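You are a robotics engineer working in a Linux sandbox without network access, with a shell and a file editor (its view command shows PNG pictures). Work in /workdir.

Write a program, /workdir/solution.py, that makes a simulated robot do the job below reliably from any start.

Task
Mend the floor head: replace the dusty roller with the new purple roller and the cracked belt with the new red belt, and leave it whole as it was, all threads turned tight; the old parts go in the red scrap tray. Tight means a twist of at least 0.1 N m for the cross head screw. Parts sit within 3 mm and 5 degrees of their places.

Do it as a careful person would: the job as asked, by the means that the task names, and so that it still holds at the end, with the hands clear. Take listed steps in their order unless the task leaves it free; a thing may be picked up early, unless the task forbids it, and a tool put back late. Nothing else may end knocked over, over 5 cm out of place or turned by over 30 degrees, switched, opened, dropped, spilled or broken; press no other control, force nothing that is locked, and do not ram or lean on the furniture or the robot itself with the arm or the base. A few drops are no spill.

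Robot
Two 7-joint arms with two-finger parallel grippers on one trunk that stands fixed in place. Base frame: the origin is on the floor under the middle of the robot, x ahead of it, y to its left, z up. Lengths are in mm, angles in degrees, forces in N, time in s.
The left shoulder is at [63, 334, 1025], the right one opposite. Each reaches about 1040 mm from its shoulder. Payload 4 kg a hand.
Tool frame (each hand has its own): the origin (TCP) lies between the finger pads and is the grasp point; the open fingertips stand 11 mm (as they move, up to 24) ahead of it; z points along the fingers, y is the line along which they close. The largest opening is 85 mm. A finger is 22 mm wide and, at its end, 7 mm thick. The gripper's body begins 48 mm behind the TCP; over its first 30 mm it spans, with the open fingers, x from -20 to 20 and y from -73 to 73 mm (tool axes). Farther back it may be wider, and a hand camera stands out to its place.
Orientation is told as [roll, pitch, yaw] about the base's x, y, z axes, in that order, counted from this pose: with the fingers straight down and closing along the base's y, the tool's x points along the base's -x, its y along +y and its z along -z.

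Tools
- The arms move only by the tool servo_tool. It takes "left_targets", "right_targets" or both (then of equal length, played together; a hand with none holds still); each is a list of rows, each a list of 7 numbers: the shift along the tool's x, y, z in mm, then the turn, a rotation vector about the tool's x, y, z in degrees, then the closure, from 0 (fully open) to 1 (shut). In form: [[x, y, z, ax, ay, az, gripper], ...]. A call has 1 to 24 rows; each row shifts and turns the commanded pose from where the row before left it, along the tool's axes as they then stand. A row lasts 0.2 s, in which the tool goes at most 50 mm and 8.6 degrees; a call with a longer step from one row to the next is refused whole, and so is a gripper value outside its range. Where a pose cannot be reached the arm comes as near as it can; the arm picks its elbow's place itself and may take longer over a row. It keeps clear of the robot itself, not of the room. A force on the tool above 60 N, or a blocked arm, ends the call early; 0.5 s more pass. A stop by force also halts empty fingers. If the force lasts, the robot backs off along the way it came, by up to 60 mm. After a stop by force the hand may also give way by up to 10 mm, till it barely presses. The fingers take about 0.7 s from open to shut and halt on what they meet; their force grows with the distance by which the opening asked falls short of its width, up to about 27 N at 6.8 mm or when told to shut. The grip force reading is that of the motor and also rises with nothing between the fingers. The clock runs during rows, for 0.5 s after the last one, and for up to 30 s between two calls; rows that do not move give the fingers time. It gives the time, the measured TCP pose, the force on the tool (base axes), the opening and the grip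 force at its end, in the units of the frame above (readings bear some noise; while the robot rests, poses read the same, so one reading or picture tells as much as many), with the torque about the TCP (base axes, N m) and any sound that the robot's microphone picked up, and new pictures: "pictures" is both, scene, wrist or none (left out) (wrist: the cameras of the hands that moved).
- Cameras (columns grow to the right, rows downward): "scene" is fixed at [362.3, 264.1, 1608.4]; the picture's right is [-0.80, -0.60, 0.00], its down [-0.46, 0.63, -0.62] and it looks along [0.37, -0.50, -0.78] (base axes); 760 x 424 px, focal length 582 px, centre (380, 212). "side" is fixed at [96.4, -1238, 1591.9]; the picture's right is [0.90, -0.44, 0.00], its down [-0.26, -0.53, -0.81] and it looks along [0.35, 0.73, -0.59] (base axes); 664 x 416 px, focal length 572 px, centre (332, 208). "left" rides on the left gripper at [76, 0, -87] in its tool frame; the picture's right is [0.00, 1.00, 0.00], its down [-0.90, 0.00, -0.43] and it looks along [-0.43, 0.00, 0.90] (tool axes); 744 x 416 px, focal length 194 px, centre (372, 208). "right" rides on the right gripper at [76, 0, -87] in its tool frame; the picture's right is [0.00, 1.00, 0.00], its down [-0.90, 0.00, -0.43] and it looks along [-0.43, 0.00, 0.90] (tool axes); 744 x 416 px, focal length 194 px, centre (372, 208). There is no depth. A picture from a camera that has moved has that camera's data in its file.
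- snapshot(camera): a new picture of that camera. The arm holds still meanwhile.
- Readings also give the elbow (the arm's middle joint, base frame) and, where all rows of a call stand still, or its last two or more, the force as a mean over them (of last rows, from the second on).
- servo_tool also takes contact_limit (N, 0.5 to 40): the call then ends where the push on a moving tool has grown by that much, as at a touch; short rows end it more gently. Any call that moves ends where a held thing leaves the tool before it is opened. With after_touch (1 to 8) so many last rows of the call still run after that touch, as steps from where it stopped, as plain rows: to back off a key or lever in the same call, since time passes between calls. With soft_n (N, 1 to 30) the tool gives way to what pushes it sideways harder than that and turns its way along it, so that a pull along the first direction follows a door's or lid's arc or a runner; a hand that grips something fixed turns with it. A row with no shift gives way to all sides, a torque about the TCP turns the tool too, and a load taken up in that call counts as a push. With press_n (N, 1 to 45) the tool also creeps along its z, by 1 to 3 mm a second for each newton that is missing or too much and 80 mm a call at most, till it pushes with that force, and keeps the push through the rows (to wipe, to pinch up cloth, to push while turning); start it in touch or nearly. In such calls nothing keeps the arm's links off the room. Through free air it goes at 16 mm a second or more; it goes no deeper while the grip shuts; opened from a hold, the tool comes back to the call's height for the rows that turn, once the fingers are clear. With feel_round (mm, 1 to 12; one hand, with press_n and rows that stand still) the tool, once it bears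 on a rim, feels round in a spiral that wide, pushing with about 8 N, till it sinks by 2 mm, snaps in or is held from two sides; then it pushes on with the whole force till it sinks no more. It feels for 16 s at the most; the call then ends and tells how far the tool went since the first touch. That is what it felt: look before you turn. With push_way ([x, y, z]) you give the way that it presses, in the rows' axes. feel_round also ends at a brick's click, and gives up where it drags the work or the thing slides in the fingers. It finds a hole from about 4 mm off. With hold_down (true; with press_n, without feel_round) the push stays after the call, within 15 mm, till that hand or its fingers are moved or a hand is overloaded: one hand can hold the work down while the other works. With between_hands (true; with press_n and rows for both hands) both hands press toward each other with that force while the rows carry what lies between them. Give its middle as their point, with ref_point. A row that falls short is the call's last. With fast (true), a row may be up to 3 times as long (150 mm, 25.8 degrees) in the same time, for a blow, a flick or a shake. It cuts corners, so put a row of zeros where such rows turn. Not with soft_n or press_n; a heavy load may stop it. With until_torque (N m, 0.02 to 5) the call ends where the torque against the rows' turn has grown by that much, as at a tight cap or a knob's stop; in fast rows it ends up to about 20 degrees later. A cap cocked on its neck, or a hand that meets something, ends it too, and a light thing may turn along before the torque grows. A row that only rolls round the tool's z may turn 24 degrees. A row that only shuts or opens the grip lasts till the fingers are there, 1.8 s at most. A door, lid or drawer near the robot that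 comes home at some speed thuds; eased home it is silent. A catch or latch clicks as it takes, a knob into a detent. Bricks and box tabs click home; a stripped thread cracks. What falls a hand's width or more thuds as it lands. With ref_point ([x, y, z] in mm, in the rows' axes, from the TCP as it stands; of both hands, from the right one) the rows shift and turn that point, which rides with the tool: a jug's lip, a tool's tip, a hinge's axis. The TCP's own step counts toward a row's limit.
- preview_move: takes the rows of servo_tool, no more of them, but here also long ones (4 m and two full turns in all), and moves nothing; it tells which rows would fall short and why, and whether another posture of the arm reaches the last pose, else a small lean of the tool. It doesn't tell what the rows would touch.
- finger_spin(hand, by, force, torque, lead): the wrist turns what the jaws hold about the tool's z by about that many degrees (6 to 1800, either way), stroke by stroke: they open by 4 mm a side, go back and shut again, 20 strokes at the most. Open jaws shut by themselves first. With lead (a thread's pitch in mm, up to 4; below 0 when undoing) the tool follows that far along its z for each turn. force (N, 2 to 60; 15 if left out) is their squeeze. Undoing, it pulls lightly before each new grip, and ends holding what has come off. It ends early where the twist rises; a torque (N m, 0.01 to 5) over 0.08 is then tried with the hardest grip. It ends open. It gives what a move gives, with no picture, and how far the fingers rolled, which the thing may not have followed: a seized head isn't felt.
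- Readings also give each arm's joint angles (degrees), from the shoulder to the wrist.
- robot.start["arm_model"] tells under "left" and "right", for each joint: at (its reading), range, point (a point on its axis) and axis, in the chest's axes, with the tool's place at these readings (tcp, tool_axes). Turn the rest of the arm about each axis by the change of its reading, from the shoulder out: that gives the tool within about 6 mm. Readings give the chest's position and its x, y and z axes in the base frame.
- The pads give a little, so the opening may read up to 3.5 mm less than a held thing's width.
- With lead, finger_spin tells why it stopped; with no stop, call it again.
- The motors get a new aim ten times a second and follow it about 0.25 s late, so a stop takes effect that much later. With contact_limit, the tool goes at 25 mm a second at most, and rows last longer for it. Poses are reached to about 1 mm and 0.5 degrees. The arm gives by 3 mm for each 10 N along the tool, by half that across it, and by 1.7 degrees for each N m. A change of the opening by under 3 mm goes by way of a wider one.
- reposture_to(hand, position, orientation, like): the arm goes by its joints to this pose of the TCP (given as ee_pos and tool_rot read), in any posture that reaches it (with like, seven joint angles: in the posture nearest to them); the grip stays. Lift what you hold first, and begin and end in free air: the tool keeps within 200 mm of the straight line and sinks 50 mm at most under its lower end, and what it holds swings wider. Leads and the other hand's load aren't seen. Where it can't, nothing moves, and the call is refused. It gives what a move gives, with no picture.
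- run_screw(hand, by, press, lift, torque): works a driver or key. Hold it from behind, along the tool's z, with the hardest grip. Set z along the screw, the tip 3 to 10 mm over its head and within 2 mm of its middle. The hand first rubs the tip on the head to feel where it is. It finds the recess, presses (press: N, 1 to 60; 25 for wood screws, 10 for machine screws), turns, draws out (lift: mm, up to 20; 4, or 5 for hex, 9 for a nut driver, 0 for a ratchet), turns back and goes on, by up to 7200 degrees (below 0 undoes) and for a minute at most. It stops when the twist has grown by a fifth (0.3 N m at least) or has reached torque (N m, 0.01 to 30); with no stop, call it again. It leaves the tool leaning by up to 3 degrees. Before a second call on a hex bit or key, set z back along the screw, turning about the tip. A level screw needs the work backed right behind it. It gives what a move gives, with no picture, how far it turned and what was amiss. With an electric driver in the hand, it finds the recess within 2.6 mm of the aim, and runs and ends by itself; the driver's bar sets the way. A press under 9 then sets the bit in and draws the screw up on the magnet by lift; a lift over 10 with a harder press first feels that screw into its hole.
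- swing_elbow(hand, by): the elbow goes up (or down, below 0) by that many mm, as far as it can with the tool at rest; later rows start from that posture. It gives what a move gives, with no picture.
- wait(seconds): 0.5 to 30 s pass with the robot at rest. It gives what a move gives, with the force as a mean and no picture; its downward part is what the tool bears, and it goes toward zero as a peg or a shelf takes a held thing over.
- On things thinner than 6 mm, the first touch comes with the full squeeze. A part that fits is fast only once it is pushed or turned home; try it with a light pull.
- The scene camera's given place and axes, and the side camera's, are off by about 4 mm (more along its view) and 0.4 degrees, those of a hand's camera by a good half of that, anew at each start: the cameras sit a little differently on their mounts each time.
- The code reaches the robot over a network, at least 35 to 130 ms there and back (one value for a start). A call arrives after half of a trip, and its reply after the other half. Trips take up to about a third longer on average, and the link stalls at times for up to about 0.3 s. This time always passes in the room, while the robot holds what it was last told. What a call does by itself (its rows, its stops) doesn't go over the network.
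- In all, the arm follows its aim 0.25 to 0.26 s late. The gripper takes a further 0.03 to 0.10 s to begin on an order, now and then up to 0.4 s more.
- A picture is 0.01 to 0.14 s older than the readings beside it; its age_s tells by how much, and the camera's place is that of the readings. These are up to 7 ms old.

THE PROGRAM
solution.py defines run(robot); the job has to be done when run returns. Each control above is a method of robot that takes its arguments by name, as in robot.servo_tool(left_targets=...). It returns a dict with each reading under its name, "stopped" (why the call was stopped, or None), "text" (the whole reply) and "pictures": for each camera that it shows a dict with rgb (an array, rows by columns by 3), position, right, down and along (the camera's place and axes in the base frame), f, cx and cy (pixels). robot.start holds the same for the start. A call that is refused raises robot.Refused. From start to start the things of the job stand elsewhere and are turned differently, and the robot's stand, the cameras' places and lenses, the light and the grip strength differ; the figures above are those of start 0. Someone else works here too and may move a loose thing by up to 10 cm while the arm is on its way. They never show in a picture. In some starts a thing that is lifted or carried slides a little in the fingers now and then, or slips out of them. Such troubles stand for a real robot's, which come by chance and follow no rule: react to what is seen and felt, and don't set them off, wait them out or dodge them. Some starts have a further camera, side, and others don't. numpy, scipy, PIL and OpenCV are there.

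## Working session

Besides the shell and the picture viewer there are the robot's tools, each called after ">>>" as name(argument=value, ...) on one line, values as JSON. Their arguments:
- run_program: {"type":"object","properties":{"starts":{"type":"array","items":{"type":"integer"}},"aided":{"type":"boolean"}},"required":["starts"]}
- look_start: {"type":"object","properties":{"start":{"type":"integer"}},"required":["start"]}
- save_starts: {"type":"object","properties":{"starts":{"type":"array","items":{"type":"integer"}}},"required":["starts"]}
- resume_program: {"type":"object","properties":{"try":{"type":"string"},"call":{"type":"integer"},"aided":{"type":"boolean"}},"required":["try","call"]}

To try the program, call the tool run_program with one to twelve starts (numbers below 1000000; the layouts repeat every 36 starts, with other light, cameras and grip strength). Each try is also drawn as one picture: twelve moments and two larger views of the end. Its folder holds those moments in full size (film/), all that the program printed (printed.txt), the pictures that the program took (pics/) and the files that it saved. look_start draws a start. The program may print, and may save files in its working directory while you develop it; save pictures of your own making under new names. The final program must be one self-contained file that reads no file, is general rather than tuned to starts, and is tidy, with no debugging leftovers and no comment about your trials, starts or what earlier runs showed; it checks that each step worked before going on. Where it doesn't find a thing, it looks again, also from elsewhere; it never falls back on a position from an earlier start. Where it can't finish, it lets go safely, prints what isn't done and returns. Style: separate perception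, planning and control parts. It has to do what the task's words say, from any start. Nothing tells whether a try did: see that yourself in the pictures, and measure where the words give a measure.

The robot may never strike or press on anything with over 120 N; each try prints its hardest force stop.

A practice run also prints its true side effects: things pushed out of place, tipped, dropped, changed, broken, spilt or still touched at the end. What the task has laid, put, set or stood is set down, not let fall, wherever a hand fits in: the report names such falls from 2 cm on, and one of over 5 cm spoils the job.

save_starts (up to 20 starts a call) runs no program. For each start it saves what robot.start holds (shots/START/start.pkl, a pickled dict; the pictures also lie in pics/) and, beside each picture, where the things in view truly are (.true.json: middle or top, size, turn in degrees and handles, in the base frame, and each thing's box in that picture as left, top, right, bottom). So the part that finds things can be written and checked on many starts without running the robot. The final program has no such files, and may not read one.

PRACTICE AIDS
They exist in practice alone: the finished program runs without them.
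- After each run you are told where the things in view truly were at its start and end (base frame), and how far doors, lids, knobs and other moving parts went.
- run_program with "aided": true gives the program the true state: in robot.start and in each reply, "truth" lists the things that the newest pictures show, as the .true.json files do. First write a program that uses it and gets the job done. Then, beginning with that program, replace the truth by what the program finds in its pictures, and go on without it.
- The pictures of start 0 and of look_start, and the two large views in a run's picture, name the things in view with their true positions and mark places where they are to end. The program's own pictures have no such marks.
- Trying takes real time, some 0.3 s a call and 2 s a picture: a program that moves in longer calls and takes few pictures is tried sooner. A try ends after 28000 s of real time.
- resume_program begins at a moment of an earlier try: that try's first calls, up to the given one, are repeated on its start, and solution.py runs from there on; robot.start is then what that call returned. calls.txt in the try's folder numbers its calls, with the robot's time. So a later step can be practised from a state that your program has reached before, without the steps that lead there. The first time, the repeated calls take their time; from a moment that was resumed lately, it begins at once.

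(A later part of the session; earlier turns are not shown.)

View /workdir/runs/103_start408/film.png

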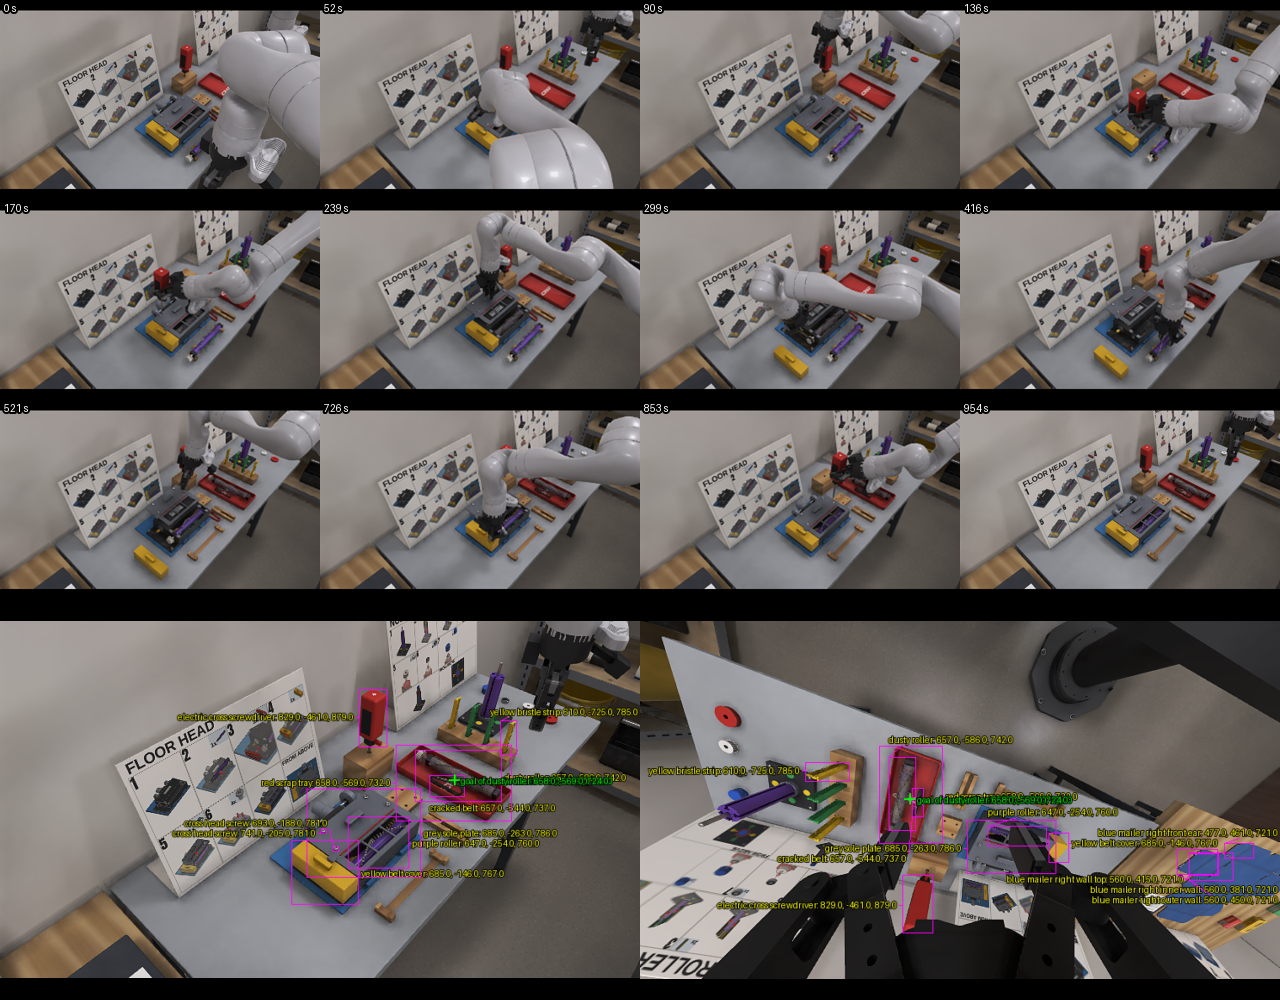

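>>> run_program(starts=[414,415,417,420,422,423,424,426,427,428,429,430])

```text
start 414: the program ran to its end; ended at 868 s after 458 calls; force stops 0; side effects: none; picture: runs/104_start414/film.png
truly, at the start (base frame, mm): purple roller middle [552.0, -248.0, 743.0], turned -90.0 degrees; red belt middle [509.0, -340.0, 724.0], turned -124.0 degrees; yellow belt cover middle [685.0, -146.0, 767.0], turned -90.0 degrees; grey sole plate middle [685.0, -263.0, 786.0], turned -90.0 degrees; dusty roller middle [647.0, -253.0, 760.0], turned -90.0 degrees; scrap top [658.0, -570.0, 724.0], turned -90.0 degrees; electric cross screwdriver middle [829.0, -460.0, 879.0], turned -90.0 degrees; red scrap tray middle [658.0, -570.0, 732.0], turned -90.0 degrees; yellow bristle strip middle [610.0, -725.0, 785.0], turned -90.0 degrees; green bristle strip middle [660.0, -725.0, 785.0], turned -90.0 degrees; green bristle strip middle [710.0, -725.0, 785.0], turned -90.0 degrees; yellow bristle strip middle [760.0, -725.0, 785.0], turned -90.0 degrees
truly, at the end (base frame, mm): purple roller middle [647.0, -254.0, 760.0], turned -90.0 degrees; red belt middle [675.0, -149.0, 760.0], turned -90.0 degrees; yellow belt cover middle [685.0, -146.0, 767.0], turned -90.0 degrees; grey sole plate middle [685.0, -263.0, 786.0], turned -90.0 degrees; cross head screw middle [693.0, -188.0, 781.0], turned -125.0 degrees; dusty roller middle [659.0, -591.0, 742.0], turned -180.0 degrees; cracked belt middle [659.0, -544.0, 737.0], turned -90.0 degrees; scrap top [658.0, -570.0, 724.0], turned -90.0 degrees; blue mailer right front ear middle [477.0, 461.0, 721.0], turned to -0.0 degrees (shut 90.0, open 0.0); blue mailer right wall top middle [560.0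, 415.0, 721.0], turned to 0.0 degrees (shut 90.0, open 0.0); blue mailer right inner wall middle [560.0, 381.0, 721.0], turned to 0.0 degrees (shut 90.0, open 0.0); blue mailer right outer wall middle [560.0, 450.0, 721.0], turned to -0.0 degrees (shut 90.0, open 0.0); electric cross screwdriver middle [829.0, -462.0, 879.0], turned -90.0 degrees; red scrap tray middle [658.0, -570.0, 732.0], turned -90.0 degrees; yellow bristle strip middle [610.0, -725.0, 785.0], turned -90.0 degrees; blue mailer front wall middle [475.0, 580.0, 721.0], turned to 0.0 degrees (shut 90.0, open 0.0)
truly, parts that move: blue mailer right front ear turns from 90 (shut) to 0 (open) degrees: -0 at the start, -0 to -0 on the way, -0 at the end; blue mailer right wall top turns from 90 (shut) to 0 (open) degrees: 0 at the start, 0 to 0 on the way, 0 at the end; blue mailer right inner wall turns from 90 (shut) to 0 (open) degrees: 0 at the start, 0 to 0 on the way, 0 at the end; blue mailer right outer wall turns from 90 (shut) to 0 (open) degrees: -0 at the start, -0 to -0 on the way, -0 at the end; blue mailer front wall turns from 90 (shut) to 0 (open) degrees: 0 at the start, 0 to 0 on the way, 0 at the end; blue mailer right back ear turns from 90 (shut) to 0 (open) degrees: 0 at the start, 0 to 0 on the way, 0 at the end; way bar (green end pushed in: it drives in; red: o slides from -5 (shut) to 5 (open) mm: -5 at the start, -5 to 5 on the way, 5 at the end; electric cross screwdriver shaft turns from 0 (shut) to 360 (open) degrees: 0 at the start, 0 to 11373.5 on the way, 4234.3 at the end
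The floor head is mended.

start 415: the program ran to its end; ended at 946 s after 492 calls; force stops 0; side effects: none; picture: runs/104_start415/film.png
truly, at the start (base frame, mm): purple roller middle [552.0, -248.0, 743.0], turned -90.0 degrees; red belt middle [841.0, -357.0, 724.0], turned 41.0 degrees; yellow belt cover middle [685.0, -146.0, 767.0], turned -90.0 degrees; grey sole plate middle [685.0, -263.0, 786.0], turned -90.0 degrees; dusty roller middle [647.0, -253.0, 760.0], turned -90.0 degrees; scrap top [658.0, -570.0, 724.0], turned -90.0 degrees
truly, at the end (base frame, mm): purple roller middle [647.0, -253.0, 760.0], turned -90.0 degrees; red belt middle [676.0, -148.0, 760.0], turned -91.0 degrees; yellow belt cover middle [685.0, -146.0, 767.0], turned -90.0 degrees; grey sole plate middle [685.0, -264.0, 786.0], turned -90.0 degrees; cross head screw middle [693.0, -188.0, 781.0], turned -161.0 degrees; dusty roller middle [659.0, -583.0, 742.0], turned -179.0 degrees; cracked belt middle [661.0, -544.0, 737.0], turned -90.0 degrees; scrap top [658.0, -570.0, 724.0], turned -90.0 degrees; blue mailer right front ear middle [477.0, 461.0, 721.0], turned to -0.0 degrees (shut 90.0, open 0.0); blue mailer right wall top middle [560.0, 415.0, 721.0], turned to 0.0 degrees (shut 90.0, open 0.0); blue mailer right inner wall middle [560.0, 381.0, 721.0], turned to 0.0 degrees (shut 90.0, open 0.0); blue mailer right outer wall middle [560.0, 450.0, 721.0], turned to -0.0 degrees (shut 90.0, open 0.0); electric cross screwdriver middle [830.0, -460.0, 879.0], turned -90.0 degrees; red scrap tray middle [658.0, -570.0, 732.0], turned -90.0 degrees; yellow bristle strip middle [610.0, -725.0, 785.0], turned -90.0 degrees; blue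 mailer front wall middle [475.0, 580.0, 721.0], turned to 0.0 degrees (shut 90.0, open 0.0)
truly, parts that move: blue mailer right front ear turns from 90 (shut) to 0 (open) degrees: -0 at the start, -0 to -0 on the way, -0 at the end; blue mailer right wall top turns from 90 (shut) to 0 (open) degrees: 0 at the start, 0 to 0 on the way, 0 at the end; blue mailer right inner wall turns from 90 (shut) to 0 (open) degrees: 0 at the start, 0 to 0 on the way, 0 at the end; blue mailer right outer wall turns from 90 (shut) to 0 (open) degrees: -0 at the start, -0 to -0 on the way, -0 at the end; blue mailer front wall turns from 90 (shut) to 0 (open) degrees: 0 at the start, 0 to 0 on the way, 0 at the end; blue mailer right back ear turns from 90 (shut) to 0 (open) degrees: 0 at the start, 0 to 0 on the way, 0 at the end; blue mailer back wall turns from 90 (shut) to 0 (open) degrees: -0 at the start, -0 to -0 on the way, -0 at the end; blue mailer left front ear turns from 90 (shut) to 0 (open) degrees: -0 at the start, -0 to -0 on the way, -0 at the end
The floor head is mended.

start 417: the program ran to its end; ended at 896 s after 461 calls; force stops 0; side effects: none; picture: runs/104_start417/film.png
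truly, at the start (base frame, mm): purple roller middle [552.0, -248.0, 743.0], turned -90.0 degrees; red belt middle [617.0, -486.0, 733.0], turned 106.0 degrees; yellow belt cover middle [685.0, -146.0, 767.0], turned -90.0 degrees; grey sole plate middle [685.0, -263.0, 786.0], turned -90.0 degrees; dusty roller middle [647.0, -253.0, 760.0], turned -90.0 degrees; scrap top [658.0, -570.0, 724.0], turned -90.0 degrees; electric cross screwdriver middle [829.0, -460.0, 879.0], turned -90.0 degrees; red scrap tray middle [658.0, -570.0, 732.0], turned -90.0 degrees; yellow bristle strip middle [610.0, -725.0, 785.0], turned -90.0 degrees; way bar (green end pushed in: it drives in; red: o middle [834.0, -460.0, 828.0], slid to -5.0 (shut -5.0, open 5.0); green bristle strip middle [660.0, -725.0, 785.0], turned -90.0 degrees; address label middle [713.0, 250.0, 795.0], turned -90.0 degrees; green bristle strip middle [710.0, -725.0, 785.0], turned -90.0 degrees; yellow bristle strip middle [760.0, -725.0, 785.0], turned -90.0 degrees; label feeder middle [761.0, 250.0, 757.0], turned -90.0 degrees
truly, at the end (base frame, mm): purple roller middle [647.0, -253.0, 760.0], turned -90.0 degrees; red belt middle [675.0, -149.0, 760.0], turned -90.0 degrees; yellow belt cover middle [685.0, -146.0, 767.0], turned -90.0 degrees; grey sole plate middle [685.0, -263.0, 786.0], turned -90.0 degrees; cross head screw middle [693.0, -188.0, 781.0], turned 151.0 degrees; dusty roller middle [658.0, -591.0, 742.0], turned -179.0 degrees; cracked belt middle [660.0, -543.0, 737.0], turned -89.0 degrees; scrap top [658.0, -570.0, 724.0], turned -90.0 degrees; blue mailer right front ear middle [477.0, 461.0, 721.0], turned to -0.0 degrees (shut 90.0, open 0.0); blue mailer right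 wall top middle [560.0, 415.0, 721.0], turned to 0.0 degrees (shut 90.0, open 0.0); blue mailer right inner wall middle [560.0, 381.0, 721.0], turned to 0.0 degrees (shut 90.0, open 0.0); blue mailer right outer wall middle [560.0, 450.0, 721.0], turned to -0.0 degrees (shut 90.0, open 0.0); electric cross screwdriver middle [829.0, -461.0, 879.0], turned -90.0 degrees; red scrap tray middle [658.0, -570.0, 732.0], turned -90.0 degrees; yellow bristle strip middle [610.0, -725.0, 785.0], turned -90.0 degrees; blue mailer front wall middle [475.0, 580.0, 721.0], turned to 0.0 degrees (shut 90.0, open 0.0)
truly, parts that move: way bar (green end pushed in: it drives in; red: o slides from -5 (shut) to 5 (open) mm: -5 at the start, -5 to 5 on the way, 5 at the end; blue mailer right front ear turns from 90 (shut) to 0 (open) degrees: -0 at the start, -0 to -0 on the way, -0 at the end; blue mailer right wall top turns from 90 (shut) to 0 (open) degrees: 0 at the start, 0 to 0 on the way, 0 at the end; blue mailer right inner wall turns from 90 (shut) to 0 (open) degrees: 0 at the start, 0 to 0 on the way, 0 at the end; blue mailer right outer wall turns from 90 (shut) to 0 (open) degrees: -0 at the start, -0 to -0 on the way, -0 at the end; blue mailer front wall turns from 90 (shut) to 0 (open) degrees: 0 at the start, 0 to 0 on the way, 0 at the end; electric cross screwdriver shaft turns from 0 (shut) to 360 (open) degrees: 0 at the start, 0 to 11224 on the way, 4109.8 at the end; blue mailer right back ear turns from 90 (shut) to 0 (open) degrees: 0 at the start, 0 to 0 on the way, 0 at the end
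The floor head is mended.

start 420: the program ran to its end; ended at 883 s after 473 calls; force stops 0; side effects: none; picture: runs/104_start420/film.png
truly, at the start (base frame, mm): purple roller middle [552.0, -248.0, 743.0], turned -90.0 degrees; red belt middle [755.0, -430.0, 733.0], turned -10.0 degrees; yellow belt cover middle [685.0, -146.0, 767.0], turned -90.0 degrees; grey sole plate middle [685.0, -263.0, 786.0], turned -90.0 degrees; cross head screw middle [693.0, -188.0, 781.0], turned -90.0 degrees; cross head screw middle [741.0, -205.0, 781.0], turned -90.0 degrees; dusty roller middle [647.0, -253.0, 760.0], turned -90.0 degrees; scrap top [658.0, -570.0, 724.0], turned -90.0 degrees; red scrap tray middle [658.0, -570.0, 732.0], turned -90.0 degrees; yellow bristle strip middle [610.0, -725.0, 785.0], turned -90.0 degrees; electric cross screwdriver middle [829.0, -460.0, 879.0], turned -90.0 degrees; green bristle strip middle [660.0, -725.0, 785.0], turned -90.0 degrees
truly, at the end (base frame, mm): purple roller middle [647.0, -253.0, 760.0], turned -90.0 degrees; red belt middle [676.0, -149.0, 760.0], turned -90.0 degrees; yellow belt cover middle [685.0, -146.0, 767.0], turned -90.0 degrees; grey sole plate middle [685.0, -263.0, 786.0], turned -90.0 degrees; cross head screw middle [693.0, -188.0, 781.0], turned -65.0 degrees; cross head screw middle [741.0, -205.0, 781.0], turned -57.0 degrees; dusty roller middle [655.0, -594.0, 742.0], turned -1.0 degrees; cracked belt middle [656.0, -544.0, 737.0], turned -90.0 degrees; scrap top [658.0, -571.0, 724.0], turned -90.0 degrees; blue mailer right front ear middle [476.0, 461.0, 721.0], turned to -0.0 degrees (shut 90.0, open 0.0); blue mailer right wall top middle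 [560.0, 415.0, 721.0], turned to 0.0 degrees (shut 90.0, open 0.0); blue mailer right inner wall middle [560.0, 381.0, 721.0], turned to 0.0 degrees (shut 90.0, open 0.0); blue mailer right outer wall middle [560.0, 450.0, 721.0], turned to -0.0 degrees (shut 90.0, open 0.0); electric cross screwdriver middle [828.0, -461.0, 879.0], turned -89.0 degrees; red scrap tray middle [658.0, -571.0, 732.0], turned -90.0 degrees; blue mailer front wall middle [475.0, 580.0, 721.0], turned to 0.0 degrees (shut 90.0, open 0.0)
truly, parts that move: blue mailer right front ear turns from 90 (shut) to 0 (open) degrees: -0 at the start, -0 to -0 on the way, -0 at the end; blue mailer right wall top turns from 90 (shut) to 0 (open) degrees: 0 at the start, 0 to 0 on the way, 0 at the end; blue mailer right inner wall turns from 90 (shut) to 0 (open) degrees: 0 at the start, 0 to 0 on the way, 0 at the end; blue mailer right outer wall turns from 90 (shut) to 0 (open) degrees: -0 at the start, -0 to -0 on the way, -0 at the end; blue mailer front wall turns from 90 (shut) to 0 (open) degrees: 0 at the start, 0 to 0 on the way, 0 at the end; blue mailer right back ear turns from 90 (shut) to 0 (open) degrees: 0 at the start, 0 to 0 on the way, 0 at the end; electric cross screwdriver shaft turns from 0 (shut) to 360 (open) degrees: 0 at the start, 0 to 11969.8 on the way, 4934.8 at the end; way bar (green end pushed in: it drives in; red: o slides from -5 (shut) to 5 (open) mm: -5 at the start, -5 to 5 on the way, 5 at the end
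The floor head is mended.

start 422: the program ran to its end; ended at 836 s after 446 calls; force stops 0; side effects: none; picture: runs/104_start422/film.png
truly, at the start (base frame, mm): purple roller middle [552.0, -248.0, 743.0], turned -90.0 degrees; red belt middle [584.0, -435.0, 741.0], turned -90.0 degrees; yellow belt cover middle [685.0, -146.0, 767.0], turned -90.0 degrees; grey sole plate middle [685.0, -263.0, 786.0], turned -90.0 degrees; cross head screw middle [693.0, -188.0, 781.0], turned -90.0 degrees; cross head screw middle [693.0, -354.0, 781.0], turned -90.0 degrees; cross head screw middle [741.0, -205.0, 781.0], turned -90.0 degrees; dusty roller middle [647.0, -253.0, 760.0], turned -90.0 degrees; scrap top [658.0, -570.0, 724.0], turned -90.0 degrees; yellow bristle strip middle [610.0, -725.0, 785.0], turned -90.0 degrees; green bristle strip middle [660.0, -725.0, 785.0], turned -90.0 degrees; red scrap tray middle [658.0, -570.0, 732.0], turned -90.0 degrees; electric cross screwdriver middle [829.0, -460.0, 879.0], turned -90.0 degrees; green bristle strip middle [710.0, -725.0, 785.0], turned -90.0 degrees; way bar (green end pushed in: it drives in; red: o middle [834.0, -460.0, 828.0], slid to -5.0 (shut -5.0, open 5.0); yellow bristle strip middle [760.0, -725.0, 785.0], turned -90.0 degrees
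truly, at the end (base frame, mm): purple roller middle [647.0, -253.0, 760.0], turned -90.0 degrees; red belt middle [676.0, -149.0, 760.0], turned -90.0 degrees; yellow belt cover middle [685.0, -146.0, 767.0], turned -90.0 degrees; grey sole plate middle [685.0, -263.0, 786.0], turned -90.0 degrees; cross head screw middle [693.0, -188.0, 781.0], turned 175.0 degrees; cross head screw middle [693.0, -354.0, 781.0], turned -39.0 degrees; cross head screw middle [741.0, -205.0, 781.0], turned -49.0 degrees; dusty roller middle [658.0, -582.0, 742.0], turned -180.0 degrees; cracked belt middle [658.0, -542.0, 737.0], turned -90.0 degrees; scrap top [658.0, -569.0, 724.0], turned -90.0 degrees; blue mailer right front ear middle [476.0, 461.0, 721.0], turned to -0.0 degrees (shut 90.0, open 0.0); blue mailer right wall top middle [560.0, 415.0, 721.0], turned to 0.0 degrees (shut 90.0, open 0.0); blue mailer right inner wall middle [560.0, 381.0, 721.0], turned to 0.0 degrees (shut 90.0, open 0.0); blue mailer right outer wall middle [560.0, 450.0, 721.0], turned to -0.0 degrees (shut 90.0, open 0.0); electric cross screwdriver middle [831.0, -461.0, 879.0], turned -90.0 degrees; red scrap tray middle [658.0, -569.0, 732.0], turned -90.0 degrees
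truly, parts that move: way bar (green end pushed in: it drives in; red: o slides from -5 (shut) to 5 (open) mm: -5 at the start, -5 to 5 on the way, 5 at the end; blue mailer right front ear turns from 90 (shut) to 0 (open) degrees: -0 at the start, -0 to -0 on the way, -0 at the end; blue mailer right wall top turns from 90 (shut) to 0 (open) degrees: 0 at the start, 0 to 0 on the way, 0 at the end; blue mailer right inner wall turns from 90 (shut) to 0 (open) degrees: 0 at the start, 0 to 0 on the way, 0 at the end; blue mailer right outer wall turns from 90 (shut) to 0 (open) degrees: -0 at the start, -0 to -0 on the way, -0 at the end; electric cross screwdriver shaft turns from 0 (shut) to 360 (open) degrees: 0 at the start, 0 to 11707.5 on the way, 4721.4 at the end; blue mailer front wall turns from 90 (shut) to 0 (open) degrees: 0 at the start, 0 to 0 on the way, 0 at the end
The floor head is mended.

start 423: the program ran to its end; ended at 869 s after 459 calls; force stops 0; side effects: none; picture: runs/104_start423/film.png
truly, at the start (base frame, mm): purple roller middle [552.0, -248.0, 743.0], turned -90.0 degrees; red belt middle [771.0, -438.0, 733.0], turned -157.0 degrees; yellow belt cover middle [685.0, -146.0, 767.0], turned -90.0 degrees; grey sole plate middle [685.0, -263.0, 786.0], turned -90.0 degrees; cross head screw middle [693.0, -188.0, 781.0], turned -90.0 degrees; cross head screw middle [741.0, -205.0, 781.0], turned -90.0 degrees; dusty roller middle [647.0, -253.0, 760.0], turned -90.0 degrees; scrap top [658.0, -570.0, 724.0], turned -90.0 degrees; electric cross screwdriver middle [829.0, -460.0, 879.0], turned -90.0 degrees; red scrap tray middle [658.0, -570.0, 732.0], turned -90.0 degrees; way bar (green end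 pushed in: it drives in; red: o middle [834.0, -460.0, 828.0], slid to -5.0 (shut -5.0, open 5.0); yellow bristle strip middle [610.0, -725.0, 785.0], turned -90.0 degrees; green bristle strip middle [660.0, -725.0, 785.0], turned -90.0 degrees
truly, at the end (base frame, mm): purple roller middle [647.0, -254.0, 760.0], turned -90.0 degrees; red belt middle [676.0, -149.0, 760.0], turned -89.0 degrees; yellow belt cover middle [685.0, -146.0, 767.0], turned -90.0 degrees; grey sole plate middle [685.0, -263.0, 786.0], turned -90.0 degrees; cross head screw middle [693.0, -188.0, 781.0], turned -112.0 degrees; cross head screw middle [741.0, -205.0, 781.0], turned 49.0 degrees; dusty roller middle [660.0, -583.0, 742.0], turned 0.0 degrees; cracked belt middle [658.0, -543.0, 737.0], turned -90.0 degrees; scrap top [658.0, -571.0, 724.0], turned -90.0 degrees; blue mailer right front ear middle [477.0, 461.0, 721.0], turned to -0.0 degrees (shut 90.0, open 0.0); blue mailer right wall top middle [560.0, 415.0, 721.0], turned to 0.0 degrees (shut 90.0, open 0.0); blue mailer right inner wall middle [560.0, 381.0, 721.0], turned to 0.0 degrees (shut 90.0, open 0.0); blue mailer right outer wall middle [560.0, 450.0, 721.0], turned to -0.0 degrees (shut 90.0, open 0.0); electric cross screwdriver middle [830.0, -460.0, 879.0], turned -90.0 degrees; red scrap tray middle [658.0, -571.0, 732.0], turned -90.0 degrees; yellow bristle strip middle [610.0, -725.0, 785.0], turned -90.0 degrees
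truly, parts that move: way bar (green end pushed in: it drives in; red: o slides from -5 (shut) to 5 (open) mm: -5 at the start, -5 to 5 on the way, 5 at the end; blue mailer right front ear turns from 90 (shut) to 0 (open) degrees: -0 at the start, -0 to -0 on the way, -0 at the end; blue mailer right wall top turns from 90 (shut) to 0 (open) degrees: 0 at the start, 0 to 0 on the way, 0 at the end; blue mailer right inner wall turns from 90 (shut) to 0 (open) degrees: 0 at the start, 0 to 0 on the way, 0 at the end; blue mailer right outer wall turns from 90 (shut) to 0 (open) degrees: -0 at the start, -0 to -0 on the way, -0 at the end; blue mailer front wall turns from 90 (shut) to 0 (open) degrees: 0 at the start, 0 to 0 on the way, 0 at the end; blue mailer right back ear turns from 90 (shut) to 0 (open) degrees: 0 at the start, 0 to 0 on the way, 0 at the end; electric cross screwdriver shaft turns from 0 (shut) to 360 (open) degrees: 0 at the start, 0 to 13362.4 on the way, 6185.7 at the end
The floor head is mended.

start 424: the program ran to its end; ended at 801 s after 426 calls; force stops 0; side effects: none; picture: runs/104_start424/film.png
truly, at the start (base frame, mm): purple roller middle [552.0, -298.0, 743.0], turned -90.0 degrees; red belt middle [584.0, -485.0, 741.0], turned -90.0 degrees; yellow belt cover middle [685.0, -196.0, 767.0], turned -90.0 degrees; grey sole plate middle [685.0, -313.0, 786.0], turned -90.0 degrees; dusty roller middle [647.0, -303.0, 760.0], turned -90.0 degrees; scrap top [658.0, -620.0, 724.0], turned -90.0 degrees; electric cross screwdriver middle [829.0, -510.0, 879.0], turned -90.0 degrees; red scrap tray middle [658.0, -620.0, 732.0], turned -90.0 degrees; address label middle [713.0, 200.0, 795.0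], turned -90.0 degrees
truly, at the end (base frame, mm): purple roller middle [647.0, -304.0, 760.0], turned -90.0 degrees; red belt middle [676.0, -199.0, 760.0], turned -90.0 degrees; yellow belt cover middle [685.0, -196.0, 767.0], turned -90.0 degrees; grey sole plate middle [685.0, -314.0, 786.0], turned -90.0 degrees; cross head screw middle [693.0, -238.0, 781.0], turned 105.0 degrees; dusty roller middle [659.0, -634.0, 742.0], turned -180.0 degrees; cracked belt middle [658.0, -594.0, 737.0], turned -90.0 degrees; scrap top [658.0, -619.0, 724.0], turned -90.0 degrees; blue mailer right front ear middle [477.0, 411.0, 721.0], turned to -0.0 degrees (shut 90.0, open 0.0); blue mailer right outer wall middle [560.0, 400.0, 721.0], turned to -0.0 degrees (shut 90.0, open 0.0); blue mailer right wall top middle [560.0, 365.0, 721.0], turned to 0.0 degrees (shut 90.0, open 0.0); blue mailer front wall middle [475.0, 530.0, 721.0], turned to 0.0 degrees (shut 90.0, open 0.0); blue mailer right inner wall middle [560.0, 331.0, 721.0], turned to 0.0 degrees (shut 90.0, open 0.0); electric cross screwdriver middle [828.0, -508.0, 879.0], turned -90.0 degrees; blue mailer middle [560.0, 530.0, 721.0], turned -90.0 degrees; red scrap tray middle [658.0, -619.0, 732.0], turned -90.0 degrees
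truly, parts that move: blue mailer right front ear turns from 90 (shut) to 0 (open) degrees: -0 at the start, -0 to -0 on the way, -0 at the end; blue mailer right outer wall turns from 90 (shut) to 0 (open) degrees: -0 at the start, -0 to -0 on the way, -0 at the end; blue mailer right wall top turns from 90 (shut) to 0 (open) degrees: 0 at the start, 0 to 0 on the way, 0 at the end; blue mailer front wall turns from 90 (shut) to 0 (open) degrees: 0 at the start, 0 to 0 on the way, 0 at the end; blue mailer right inner wall turns from 90 (shut) to 0 (open) degrees: 0 at the start, 0 to 0 on the way, 0 at the end; blue mailer right back ear turns from 90 (shut) to 0 (open) degrees: 0 at the start, 0 to 0 on the way, 0 at the end; blue mailer back wall turns from 90 (shut) to 0 (open) degrees: -0 at the start, -0 to -0 on the way, -0 at the end; electric cross screwdriver shaft turns from 0 (shut) to 360 (open) degrees: 0 at the start, 0 to 11610.8 on the way, 4512.5 at the end
The floor head is mended.

start 426: the program ran to its end; ended at 812 s after 425 calls; force stops 0; side effects: none; picture: runs/104_start426/film.png
truly, at the start (base frame, mm): purple roller middle [552.0, -298.0, 743.0], turned -90.0 degrees; red belt middle [584.0, -485.0, 741.0], turned -90.0 degrees; yellow belt cover middle [685.0, -196.0, 767.0], turned -90.0 degrees; grey sole plate middle [685.0, -313.0, 786.0], turned -90.0 degrees; cross head screw middle [693.0, -238.0, 781.0], turned -90.0 degrees; cross head screw middle [741.0, -255.0, 781.0], turned -90.0 degrees; dusty roller middle [647.0, -303.0, 760.0], turned -90.0 degrees; scrap top [658.0, -620.0, 724.0], turned -90.0 degrees; red scrap tray middle [658.0, -620.0, 732.0], turned -90.0 degrees; yellow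 bristle strip middle [610.0, -775.0, 785.0], turned -90.0 degrees; electric cross screwdriver middle [829.0, -510.0, 879.0], turned -90.0 degrees; green bristle strip middle [660.0, -775.0, 785.0], turned -90.0 degrees; way bar (green end pushed in: it drives in; red: o middle [834.0, -510.0, 828.0], slid to -5.0 (shut -5.0, open 5.0); green bristle strip middle [710.0, -775.0, 785.0], turned -90.0 degrees; electric cross screwdriver shaft middle [828.0, -510.0, 775.0], turned to 0.0 degrees (shut 0.0, open 360.0); yellow bristle strip middle [760.0, -775.0, 785.0], turned -90.0 degrees
truly, at the end (base frame, mm): purple roller middle [647.0, -304.0, 760.0], turned -90.0 degrees; red belt middle [675.0, -199.0, 760.0], turned -90.0 degrees; yellow belt cover middle [685.0, -196.0, 767.0], turned -90.0 degrees; grey sole plate middle [685.0, -314.0, 786.0], turned -90.0 degrees; cross head screw middle [693.0, -238.0, 781.0], turned 179.0 degrees; cross head screw middle [741.0, -255.0, 781.0], turned 32.0 degrees; dusty roller middle [658.0, -636.0, 742.0], turned -180.0 degrees; cracked belt middle [659.0, -595.0, 737.0], turned -90.0 degrees; scrap top [658.0, -620.0, 724.0], turned -90.0 degrees; blue mailer right front ear middle [477.0, 411.0, 721.0], turned to -0.0 degrees (shut 90.0, open 0.0); blue mailer right outer wall middle [560.0, 400.0, 721.0], turned to -0.0 degrees (shut 90.0, open 0.0); blue mailer right wall top middle [560.0, 365.0, 721.0], turned to 0.0 degrees (shut 90.0, open 0.0); blue mailer front wall middle [475.0, 530.0, 721.0], turned to 0.0 degrees (shut 90.0, open 0.0); blue mailer right inner wall middle [560.0, 331.0, 721.0], turned to 0.0 degrees (shut 90.0, open 0.0); electric cross screwdriver middle [830.0, -512.0, 879.0], turned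 -90.0 degrees; blue mailer middle [560.0, 530.0, 721.0], turned -90.0 degrees
truly, parts that move: way bar (green end pushed in: it drives in; red: o slides from -5 (shut) to 5 (open) mm: -5 at the start, -5 to 5 on the way, 5 at the end; electric cross screwdriver shaft turns from 0 (shut) to 360 (open) degrees: 0 at the start, 0 to 11763.2 on the way, 4723.5 at the end; blue mailer right front ear turns from 90 (shut) to 0 (open) degrees: -0 at the start, -0 to -0 on the way, -0 at the end; blue mailer right outer wall turns from 90 (shut) to 0 (open) degrees: -0 at the start, -0 to -0 on the way, -0 at the end; blue mailer right wall top turns from 90 (shut) to 0 (open) degrees: 0 at the start, 0 to 0 on the way, 0 at the end; blue mailer front wall turns from 90 (shut) to 0 (open) degrees: 0 at the start, 0 to 0 on the way, 0 at the end; blue mailer right inner wall turns from 90 (shut) to 0 (open) degrees: 0 at the start, 0 to 0 on the way, 0 at the end
The floor head is mended.

start 427: the program ran to its end; ended at 773 s after 426 calls; force stops 0; side effects: none; picture: runs/104_start427/film.png
truly, at the start (base frame, mm): purple roller middle [552.0, -248.0, 743.0], turned -90.0 degrees; red belt middle [584.0, -435.0, 741.0], turned -90.0 degrees; yellow belt cover middle [685.0, -146.0, 767.0], turned -90.0 degrees; grey sole plate middle [685.0, -263.0, 786.0], turned -90.0 degrees; dusty roller middle [647.0, -253.0, 760.0], turned -90.0 degrees; scrap top [658.0, -570.0, 724.0], turned -90.0 degrees; electric cross screwdriver middle [829.0, -460.0, 879.0], turned -90.0 degrees; red scrap tray middle [658.0, -570.0, 732.0], turned -90.0 degrees; yellow bristle strip middle [610.0, -725.0, 785.0], turned -90.0 degrees; address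 label middle [713.0, 250.0, 795.0], turned -90.0 degrees; way bar (green end pushed in: it drives in; red: o middle [834.0, -460.0, 828.0], slid to -5.0 (shut -5.0, open 5.0); leaflet middle [903.0, -100.0, 868.0], turned -91.0 degrees; green bristle strip middle [660.0, -725.0, 785.0], turned -90.0 degrees
truly, at the end (base frame, mm): purple roller middle [647.0, -254.0, 760.0], turned -90.0 degrees; red belt middle [676.0, -149.0, 760.0], turned -90.0 degrees; yellow belt cover middle [685.0, -146.0, 767.0], turned -90.0 degrees; grey sole plate middle [685.0, -263.0, 786.0], turned -90.0 degrees; cross head screw middle [693.0, -188.0, 781.0], turned -44.0 degrees; dusty roller middle [657.0, -582.0, 742.0], turned -180.0 degrees; cracked belt middle [658.0, -542.0, 737.0], turned -90.0 degrees; scrap top [658.0, -569.0, 724.0], turned -90.0 degrees; blue mailer right front ear middle [477.0, 461.0, 721.0], turned to -0.0 degrees (shut 90.0, open 0.0); blue mailer right wall top middle [560.0, 415.0, 721.0], turned to 0.0 degrees (shut 90.0, open 0.0); blue mailer right inner wall middle [560.0, 381.0, 721.0], turned to 0.0 degrees (shut 90.0, open 0.0); blue mailer right outer wall middle [560.0, 450.0, 721.0], turned to -0.0 degrees (shut 90.0, open 0.0); electric cross screwdriver middle [830.0, -461.0, 879.0], turned -89.0 degrees; red scrap tray middle [658.0, -569.0, 732.0], turned -90.0 degrees; yellow bristle strip middle [610.0, -725.0, 785.0], turned -90.0 degrees; blue mailer front wall middle [475.0, 580.0, 721.0], turned to 0.0 degrees (shut 90.0, open 0.0)
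truly, parts that move: way bar (green end pushed in: it drives in; red: o slides from -5 (shut) to 5 (open) mm: -5 at the start, -5 to 5 on the way, 5 at the end; blue mailer right front ear turns from 90 (shut) to 0 (open) degrees: -0 at the start, -0 to -0 on the way, -0 at the end; blue mailer right wall top turns from 90 (shut) to 0 (open) degrees: 0 at the start, 0 to 0 on the way, 0 at the end; blue mailer right inner wall turns from 90 (shut) to 0 (open) degrees: 0 at the start, 0 to 0 on the way, 0 at the end; blue mailer right outer wall turns from 90 (shut) to 0 (open) degrees: -0 at the start, -0 to -0 on the way, -0 at the end; blue mailer front wall turns from 90 (shut) to 0 (open) degrees: 0 at the start, 0 to 0 on the way, 0 at the end; blue mailer right back ear turns from 90 (shut) to 0 (open) degrees: 0 at the start, 0 to 0 on the way, 0 at the end; electric cross screwdriver shaft turns from 0 (shut) to 360 (open) degrees: 0 at the start, 0 to 11457.5 on the way, 4409 at the end
The floor head is mended.

start 428: the program ran to its end; ended at 655 s after 346 calls; force stops 0; side effects: none; picture: runs/104_start428/film.png
truly, at the start (base frame, mm): purple roller middle [552.0, -248.0, 743.0], turned -90.0 degrees; red belt middle [584.0, -435.0, 741.0], turned -90.0 degrees; yellow belt cover middle [685.0, -146.0, 767.0], turned -90.0 degrees; grey sole plate middle [685.0, -263.0, 786.0], turned -90.0 degrees; cross head screw middle [693.0, -188.0, 781.0], turned -90.0 degrees; cross head screw middle [741.0, -205.0, 781.0], turned -90.0 degrees; dusty roller middle [647.0, -253.0, 760.0], turned -90.0 degrees; scrap top [658.0, -570.0, 724.0], turned -90.0 degrees; electric cross screwdriver middle [829.0, -460.0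, 879.0], turned -90.0 degrees; red scrap tray middle [658.0, -570.0, 732.0], turned -90.0 degrees
truly, at the end (base frame, mm): purple roller middle [590.0, -247.0, 738.0], turned -91.0 degrees; red belt middle [584.0, -435.0, 741.0], turned -90.0 degrees; yellow belt cover middle [644.0, -41.0, 747.0], turned -90.0 degrees; grey sole plate middle [751.0, -281.0, 792.0], turned -90.0 degrees; cross head screw middle [757.0, -207.0, 787.0], turned 178.0 degrees; cross head screw middle [758.0, -373.0, 787.0], turned -173.0 degrees; cross head screw middle [805.0, -223.0, 788.0], turned 34.0 degrees; cross head screw middle [806.0, -358.0, 788.0], turned 103.0 degrees; dusty roller middle [660.0, -593.0, 742.0], turned 0.0 degrees; cracked belt middle [661.0, -544.0, 737.0], turned -90.0 degrees; scrap top [658.0, -571.0, 724.0], turned -90.0 degrees; blue mailer right front ear middle [477.0, 461.0, 721.0], turned to -0.0 degrees (shut 90.0, open 0.0); blue mailer right inner wall middle [560.0, 381.0, 721.0], turned to 0.0 degrees (shut 90.0, open 0.0); blue mailer right wall top middle [560.0, 415.0, 721.0], turned to 0.0 degrees (shut 90.0, open 0.0); blue mailer right outer wall middle [560.0, 450.0, 721.0], turned to -0.0 degrees (shut 90.0, open 0.0); electric cross screwdriver middle [829.0, -462.0, 879.0], turned -90.0 degrees
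truly, parts that move: blue mailer right front ear turns from 90 (shut) to 0 (open) degrees: -0 at the start, -0 to -0 on the way, -0 at the end; blue mailer right wall top turns from 90 (shut) to 0 (open) degrees: 0 at the start, 0 to 0 on the way, 0 at the end; blue mailer right inner wall turns from 90 (shut) to 0 (open) degrees: 0 at the start, 0 to 0 on the way, 0 at the end; blue mailer right outer wall turns from 90 (shut) to 0 (open) degrees: -0 at the start, -0 to -0 on the way, -0 at the end; blue mailer front wall turns from 90 (shut) to 0 (open) degrees: 0 at the start, 0 to 0 on the way, 0 at the end; blue mailer right back ear turns from 90 (shut) to 0 (open) degrees: 0 at the start, 0 to 0 on the way, 0 at the end; way bar (green end pushed in: it drives in; red: o slides from -5 (shut) to 5 (open) mm: -5 at the start, -5 to -5 on the way, -5 at the end; electric cross screwdriver shaft turns from 0 (shut) to 360 (open) degrees: 0 at the start, 0 to 12078 on the way, 12078 at the end
Stopped because something is in the way of the new roller. Not done: fit the new roller; fit the new belt; put the belt cover back; put the sole plate back; tighten the screws; put the screwdriver back; take the hands clear.

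start 429: the program ran to its end; ended at 1020 s after 520 calls; force stops 0; side effects: none; picture: runs/104_start429/film.png
truly, at the start (base frame, mm): purple roller middle [552.0, -248.0, 743.0], turned -90.0 degrees; red belt middle [527.0, -449.0, 733.0], turned 8.0 degrees; yellow belt cover middle [685.0, -146.0, 767.0], turned -90.0 degrees; grey sole plate middle [685.0, -263.0, 786.0], turned -90.0 degrees; cross head screw middle [693.0, -188.0, 781.0], turned -90.0 degrees; cross head screw middle [741.0, -205.0, 781.0], turned -90.0 degrees; dusty roller middle [647.0, -253.0, 760.0], turned -90.0 degrees; scrap top [658.0, -570.0, 724.0], turned -90.0 degrees; electric cross screwdriver middle [829.0, -460.0, 879.0], turned -90.0 degrees; red scrap tray middle [658.0, -570.0, 732.0], turned -90.0 degrees; yellow bristle strip middle [610.0, -725.0, 785.0], turned -90.0 degrees; address label middle [713.0, 250.0, 795.0], turned -90.0 degrees; leaflet middle [881.0, -121.0, 868.0], turned -83.0 degrees; green bristle strip middle [660.0, -725.0, 785.0], turned -90.0 degrees; electric cross screwdriver shaft middle [828.0, -460.0, 775.0], turned to 0.0 degrees (shut 0.0, open 360.0); green bristle strip middle [710.0, -725.0, 785.0], turned -90.0 degrees
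truly, at the end (base frame, mm): purple roller middle [647.0, -254.0, 760.0], turned -90.0 degrees; red belt middle [676.0, -149.0, 760.0], turned -89.0 degrees; yellow belt cover middle [685.0, -146.0, 767.0], turned -90.0 degrees; grey sole plate middle [685.0, -263.0, 786.0], turned -90.0 degrees; cross head screw middle [693.0, -188.0, 781.0], turned 126.0 degrees; cross head screw middle [741.0, -205.0, 781.0], turned -69.0 degrees; dusty roller middle [659.0, -593.0, 742.0], turned 0.0 degrees; cracked belt middle [658.0, -543.0, 737.0], turned -90.0 degrees; scrap top [658.0, -571.0, 724.0], turned -90.0 degrees; blue mailer right front ear middle [477.0, 461.0, 721.0], turned to -0.0 degrees (shut 90.0, open 0.0); blue mailer right wall top middle [560.0, 415.0, 721.0], turned to 0.0 degrees (shut 90.0, open 0.0); blue mailer right inner wall middle [560.0, 381.0, 721.0], turned to 0.0 degrees (shut 90.0, open 0.0); blue mailer right outer wall middle [560.0, 450.0, 721.0], turned to -0.0 degrees (shut 90.0, open 0.0); electric cross screwdriver middle [830.0, -460.0, 879.0], turned -92.0 degrees; red scrap tray middle [658.0, -571.0, 732.0], turned -90.0 degrees; yellow bristle strip middle [610.0, -725.0, 785.0], turned -90.0 degrees
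truly, parts that move: electric cross screwdriver shaft turns from 0 (shut) to 360 (open) degrees: 0 at the start, 0 to 11797.8 on the way, 4675 at the end; blue mailer right front ear turns from 90 (shut) to 0 (open) degrees: -0 at the start, -0 to -0 on the way, -0 at the end; blue mailer right wall top turns from 90 (shut) to 0 (open) degrees: 0 at the start, 0 to 0 on the way, 0 at the end; blue mailer right inner wall turns from 90 (shut) to 0 (open) degrees: 0 at the start, 0 to 0 on the way, 0 at the end; blue mailer right outer wall turns from 90 (shut) to 0 (open) degrees: -0 at the start, -0 to -0 on the way, -0 at the end; blue mailer front wall turns from 90 (shut) to 0 (open) degrees: 0 at the start, 0 to 0 on the way, 0 at the end; way bar (green end pushed in: it drives in; red: o slides from -5 (shut) to 5 (open) mm: -5 at the start, -5 to 5 on the way, 5 at the end; blue mailer right back ear turns from 90 (shut) to 0 (open) degrees: 0 at the start, 0 to 0 on the way, 0 at the end
The floor head is mended.

start 430: the program ran to its end; ended at 909 s after 465 calls; force stops 0; side effects: none; picture: runs/104_start430/film.png
truly, at the start (base frame, mm): purple roller middle [552.0, -298.0, 743.0], turned -90.0 degrees; red belt middle [566.0, -533.0, 724.0], turned 171.0 degrees; yellow belt cover middle [685.0, -196.0, 767.0], turned -90.0 degrees; grey sole plate middle [685.0, -313.0, 786.0], turned -90.0 degrees; cross head screw middle [693.0, -238.0, 781.0], turned -90.0 degrees; cross head screw middle [741.0, -255.0, 781.0], turned -90.0 degrees; dusty roller middle [647.0, -303.0, 760.0], turned -90.0 degrees; scrap top [658.0, -620.0, 724.0], turned -90.0 degrees; yellow bristle strip middle [610.0, -775.0, 785.0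], turned -90.0 degrees; red scrap tray middle [658.0, -620.0, 732.0], turned -90.0 degrees; green bristle strip middle [660.0, -775.0, 785.0], turned -90.0 degrees; electric cross screwdriver middle [829.0, -510.0, 879.0], turned -90.0 degrees; green bristle strip middle [710.0, -775.0, 785.0], turned -90.0 degrees; way bar (green end pushed in: it drives in; red: o middle [834.0, -510.0, 828.0], slid to -5.0 (shut -5.0, open 5.0); yellow bristle strip middle [760.0, -775.0, 785.0], turned -90.0 degrees
truly, at the end (base frame, mm): purple roller middle [647.0, -303.0, 760.0], turned -90.0 degrees; red belt middle [676.0, -198.0, 760.0], turned -90.0 degrees; yellow belt cover middle [686.0, -196.0, 767.0], turned -90.0 degrees; grey sole plate middle [685.0, -313.0, 786.0], turned -90.0 degrees; cross head screw middle [693.0, -238.0, 781.0], turned 48.0 degrees; cross head screw middle [741.0, -255.0, 781.0], turned -55.0 degrees; dusty roller middle [658.0, -635.0, 742.0], turned -180.0 degrees; cracked belt middle [659.0, -590.0, 737.0], turned -90.0 degrees; scrap top [659.0, -620.0, 724.0], turned -90.0 degrees; blue mailer right front ear middle [476.0, 411.0, 721.0], turned to -0.0 degrees (shut 90.0, open 0.0); blue mailer right outer wall middle [560.0, 400.0, 721.0], turned to -0.0 degrees (shut 90.0, open 0.0); blue mailer right wall top middle [560.0, 365.0, 721.0], turned to 0.0 degrees (shut 90.0, open 0.0); blue mailer front wall middle [475.0, 530.0, 721.0], turned to 0.0 degrees (shut 90.0, open 0.0); blue mailer right inner wall middle [560.0, 331.0, 721.0], turned to 0.0 degrees (shut 90.0, open 0.0); electric cross screwdriver middle [831.0, -511.0, 879.0], turned -90.0 degrees; blue mailer middle [560.0, 530.0, 721.0], turned -90.0 degrees
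truly, parts that move: way bar (green end pushed in: it drives in; red: o slides from -5 (shut) to 5 (open) mm: -5 at the start, -5 to 5 on the way, 5 at the end; blue mailer right front ear turns from 90 (shut) to 0 (open) degrees: -0 at the start, -0 to -0 on the way, -0 at the end; blue mailer right outer wall turns from 90 (shut) to 0 (open) degrees: -0 at the start, -0 to -0 on the way, -0 at the end; blue mailer right wall top turns from 90 (shut) to 0 (open) degrees: 0 at the start, 0 to 0 on the way, 0 at the end; blue mailer front wall turns from 90 (shut) to 0 (open) degrees: 0 at the start, 0 to 0 on the way, 0 at the end; blue mailer right inner wall turns from 90 (shut) to 0 (open) degrees: 0 at the start, 0 to 0 on the way, 0 at the end; electric cross screwdriver shaft turns from 0 (shut) to 360 (open) degrees: 0 at the start, 0 to 11538 on the way, 4477.8 at the end; blue mailer right back ear turns from 90 (shut) to 0 (open) degrees: 0 at the start, 0 to 0 on the way, 0 at the end
The floor head is mended.
```

```bash
cd /workdir; for d in runs/104_start*; do echo $d $(grep " wait" $d/calls.txt | awk '{printf "%s ",$1}'); done; sed -n 215,346p runs/104_start428/calls.txt | awk '{printf "%s:%s:%s  ",$1,$2,substr($4,1,4)} $4=="wait"{print "\n"}'
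```

```text
runs/104_start414
runs/104_start415
runs/104_start417
runs/104_start420 48
runs/104_start422 368
runs/104_start423
runs/104_start424
runs/104_start426
runs/104_start427
runs/104_start428 233 252 271 290 309 327
runs/104_start429 202
runs/104_start430
215:417.2:serv  216:420.9:serv  217:421.9:serv  218:423.7:serv  219:429.0:serv  220:430.2:serv  221:430.3:snap  222:432.0:serv  223:432.1:snap  224:434.1:prev  225:435.4:serv  226:438.2:serv  227:438.3:snap  228:440.7:serv  229:442.4:serv  230:444.4:serv  231:445.8:serv  232:449.9:serv  233:451.6:wait  

234:452.6:serv  235:455.6:serv  236:456.8:serv  237:459.5:serv  238:460.9:serv  239:461.0:snap  240:462.7:serv  241:462.8:snap  242:464.5:serv  243:464.6:snap  244:466.5:serv  245:466.6:snap  246:474.9:prev  247:476.1:serv  248:479.3:serv  249:481.5:serv  250:483.5:serv  251:484.3:serv  252:485.9:wait  

253:488.9:serv  254:490.1:serv  255:493.2:serv  256:494.4:serv  257:494.5:snap  258:496.2:serv  259:496.3:snap  260:498.0:serv  261:498.1:snap  262:500.0:serv  263:500.1:snap  264:508.8:prev  265:510.0:serv  266:513.2:serv  267:515.2:serv  268:516.9:serv  269:517.9:serv  270:518.7:serv  271:520.3:wait  

272:523.3:serv  273:524.6:serv  274:527.6:serv  275:528.8:serv  276:528.9:snap  277:530.6:serv  278:530.7:snap  279:532.4:serv  280:532.5:snap  281:534.4:serv  282:534.5:snap  283:541.6:prev  284:542.8:serv  285:546.0:serv  286:548.2:serv  287:549.8:serv  288:550.9:serv  289:551.8:serv  290:553.4:wait  

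291:556.6:serv  292:557.8:serv  293:560.9:serv  294:562.1:serv  295:562.2:snap  296:563.9:serv  297:564.0:snap  298:565.6:serv  299:565.8:snap  300:567.6:serv  301:567.8:snap  302:574.9:prev  303:576.1:serv  304:579.3:serv  305:581.4:serv  306:583.0:serv  307:584.0:serv  308:584.8:serv  309:586.4:wait  

310:589.6:serv  311:590.9:serv  312:593.9:serv  313:595.1:serv  314:595.2:snap  315:596.9:serv  316:597.0:snap  317:598.8:serv  318:598.9:snap  319:600.8:serv  320:600.9:snap  321:608.0:prev  322:609.2:serv  323:612.5:serv  324:614.7:serv  325:616.4:serv  326:617.2:serv  327:618.8:wait  

328:621.9:serv  329:623.1:serv  330:626.1:serv  331:627.3:serv  332:627.5:snap  333:629.1:serv  334:629.2:snap  335:630.9:serv  336:631.0:snap  337:633.0:serv  338:633.1:snap  339:640.7:prev  340:641.9:serv  341:645.2:serv  342:647.4:serv  343:649.2:serv  344:650.0:serv  345:651.3:serv  346:654.8:serv  
```

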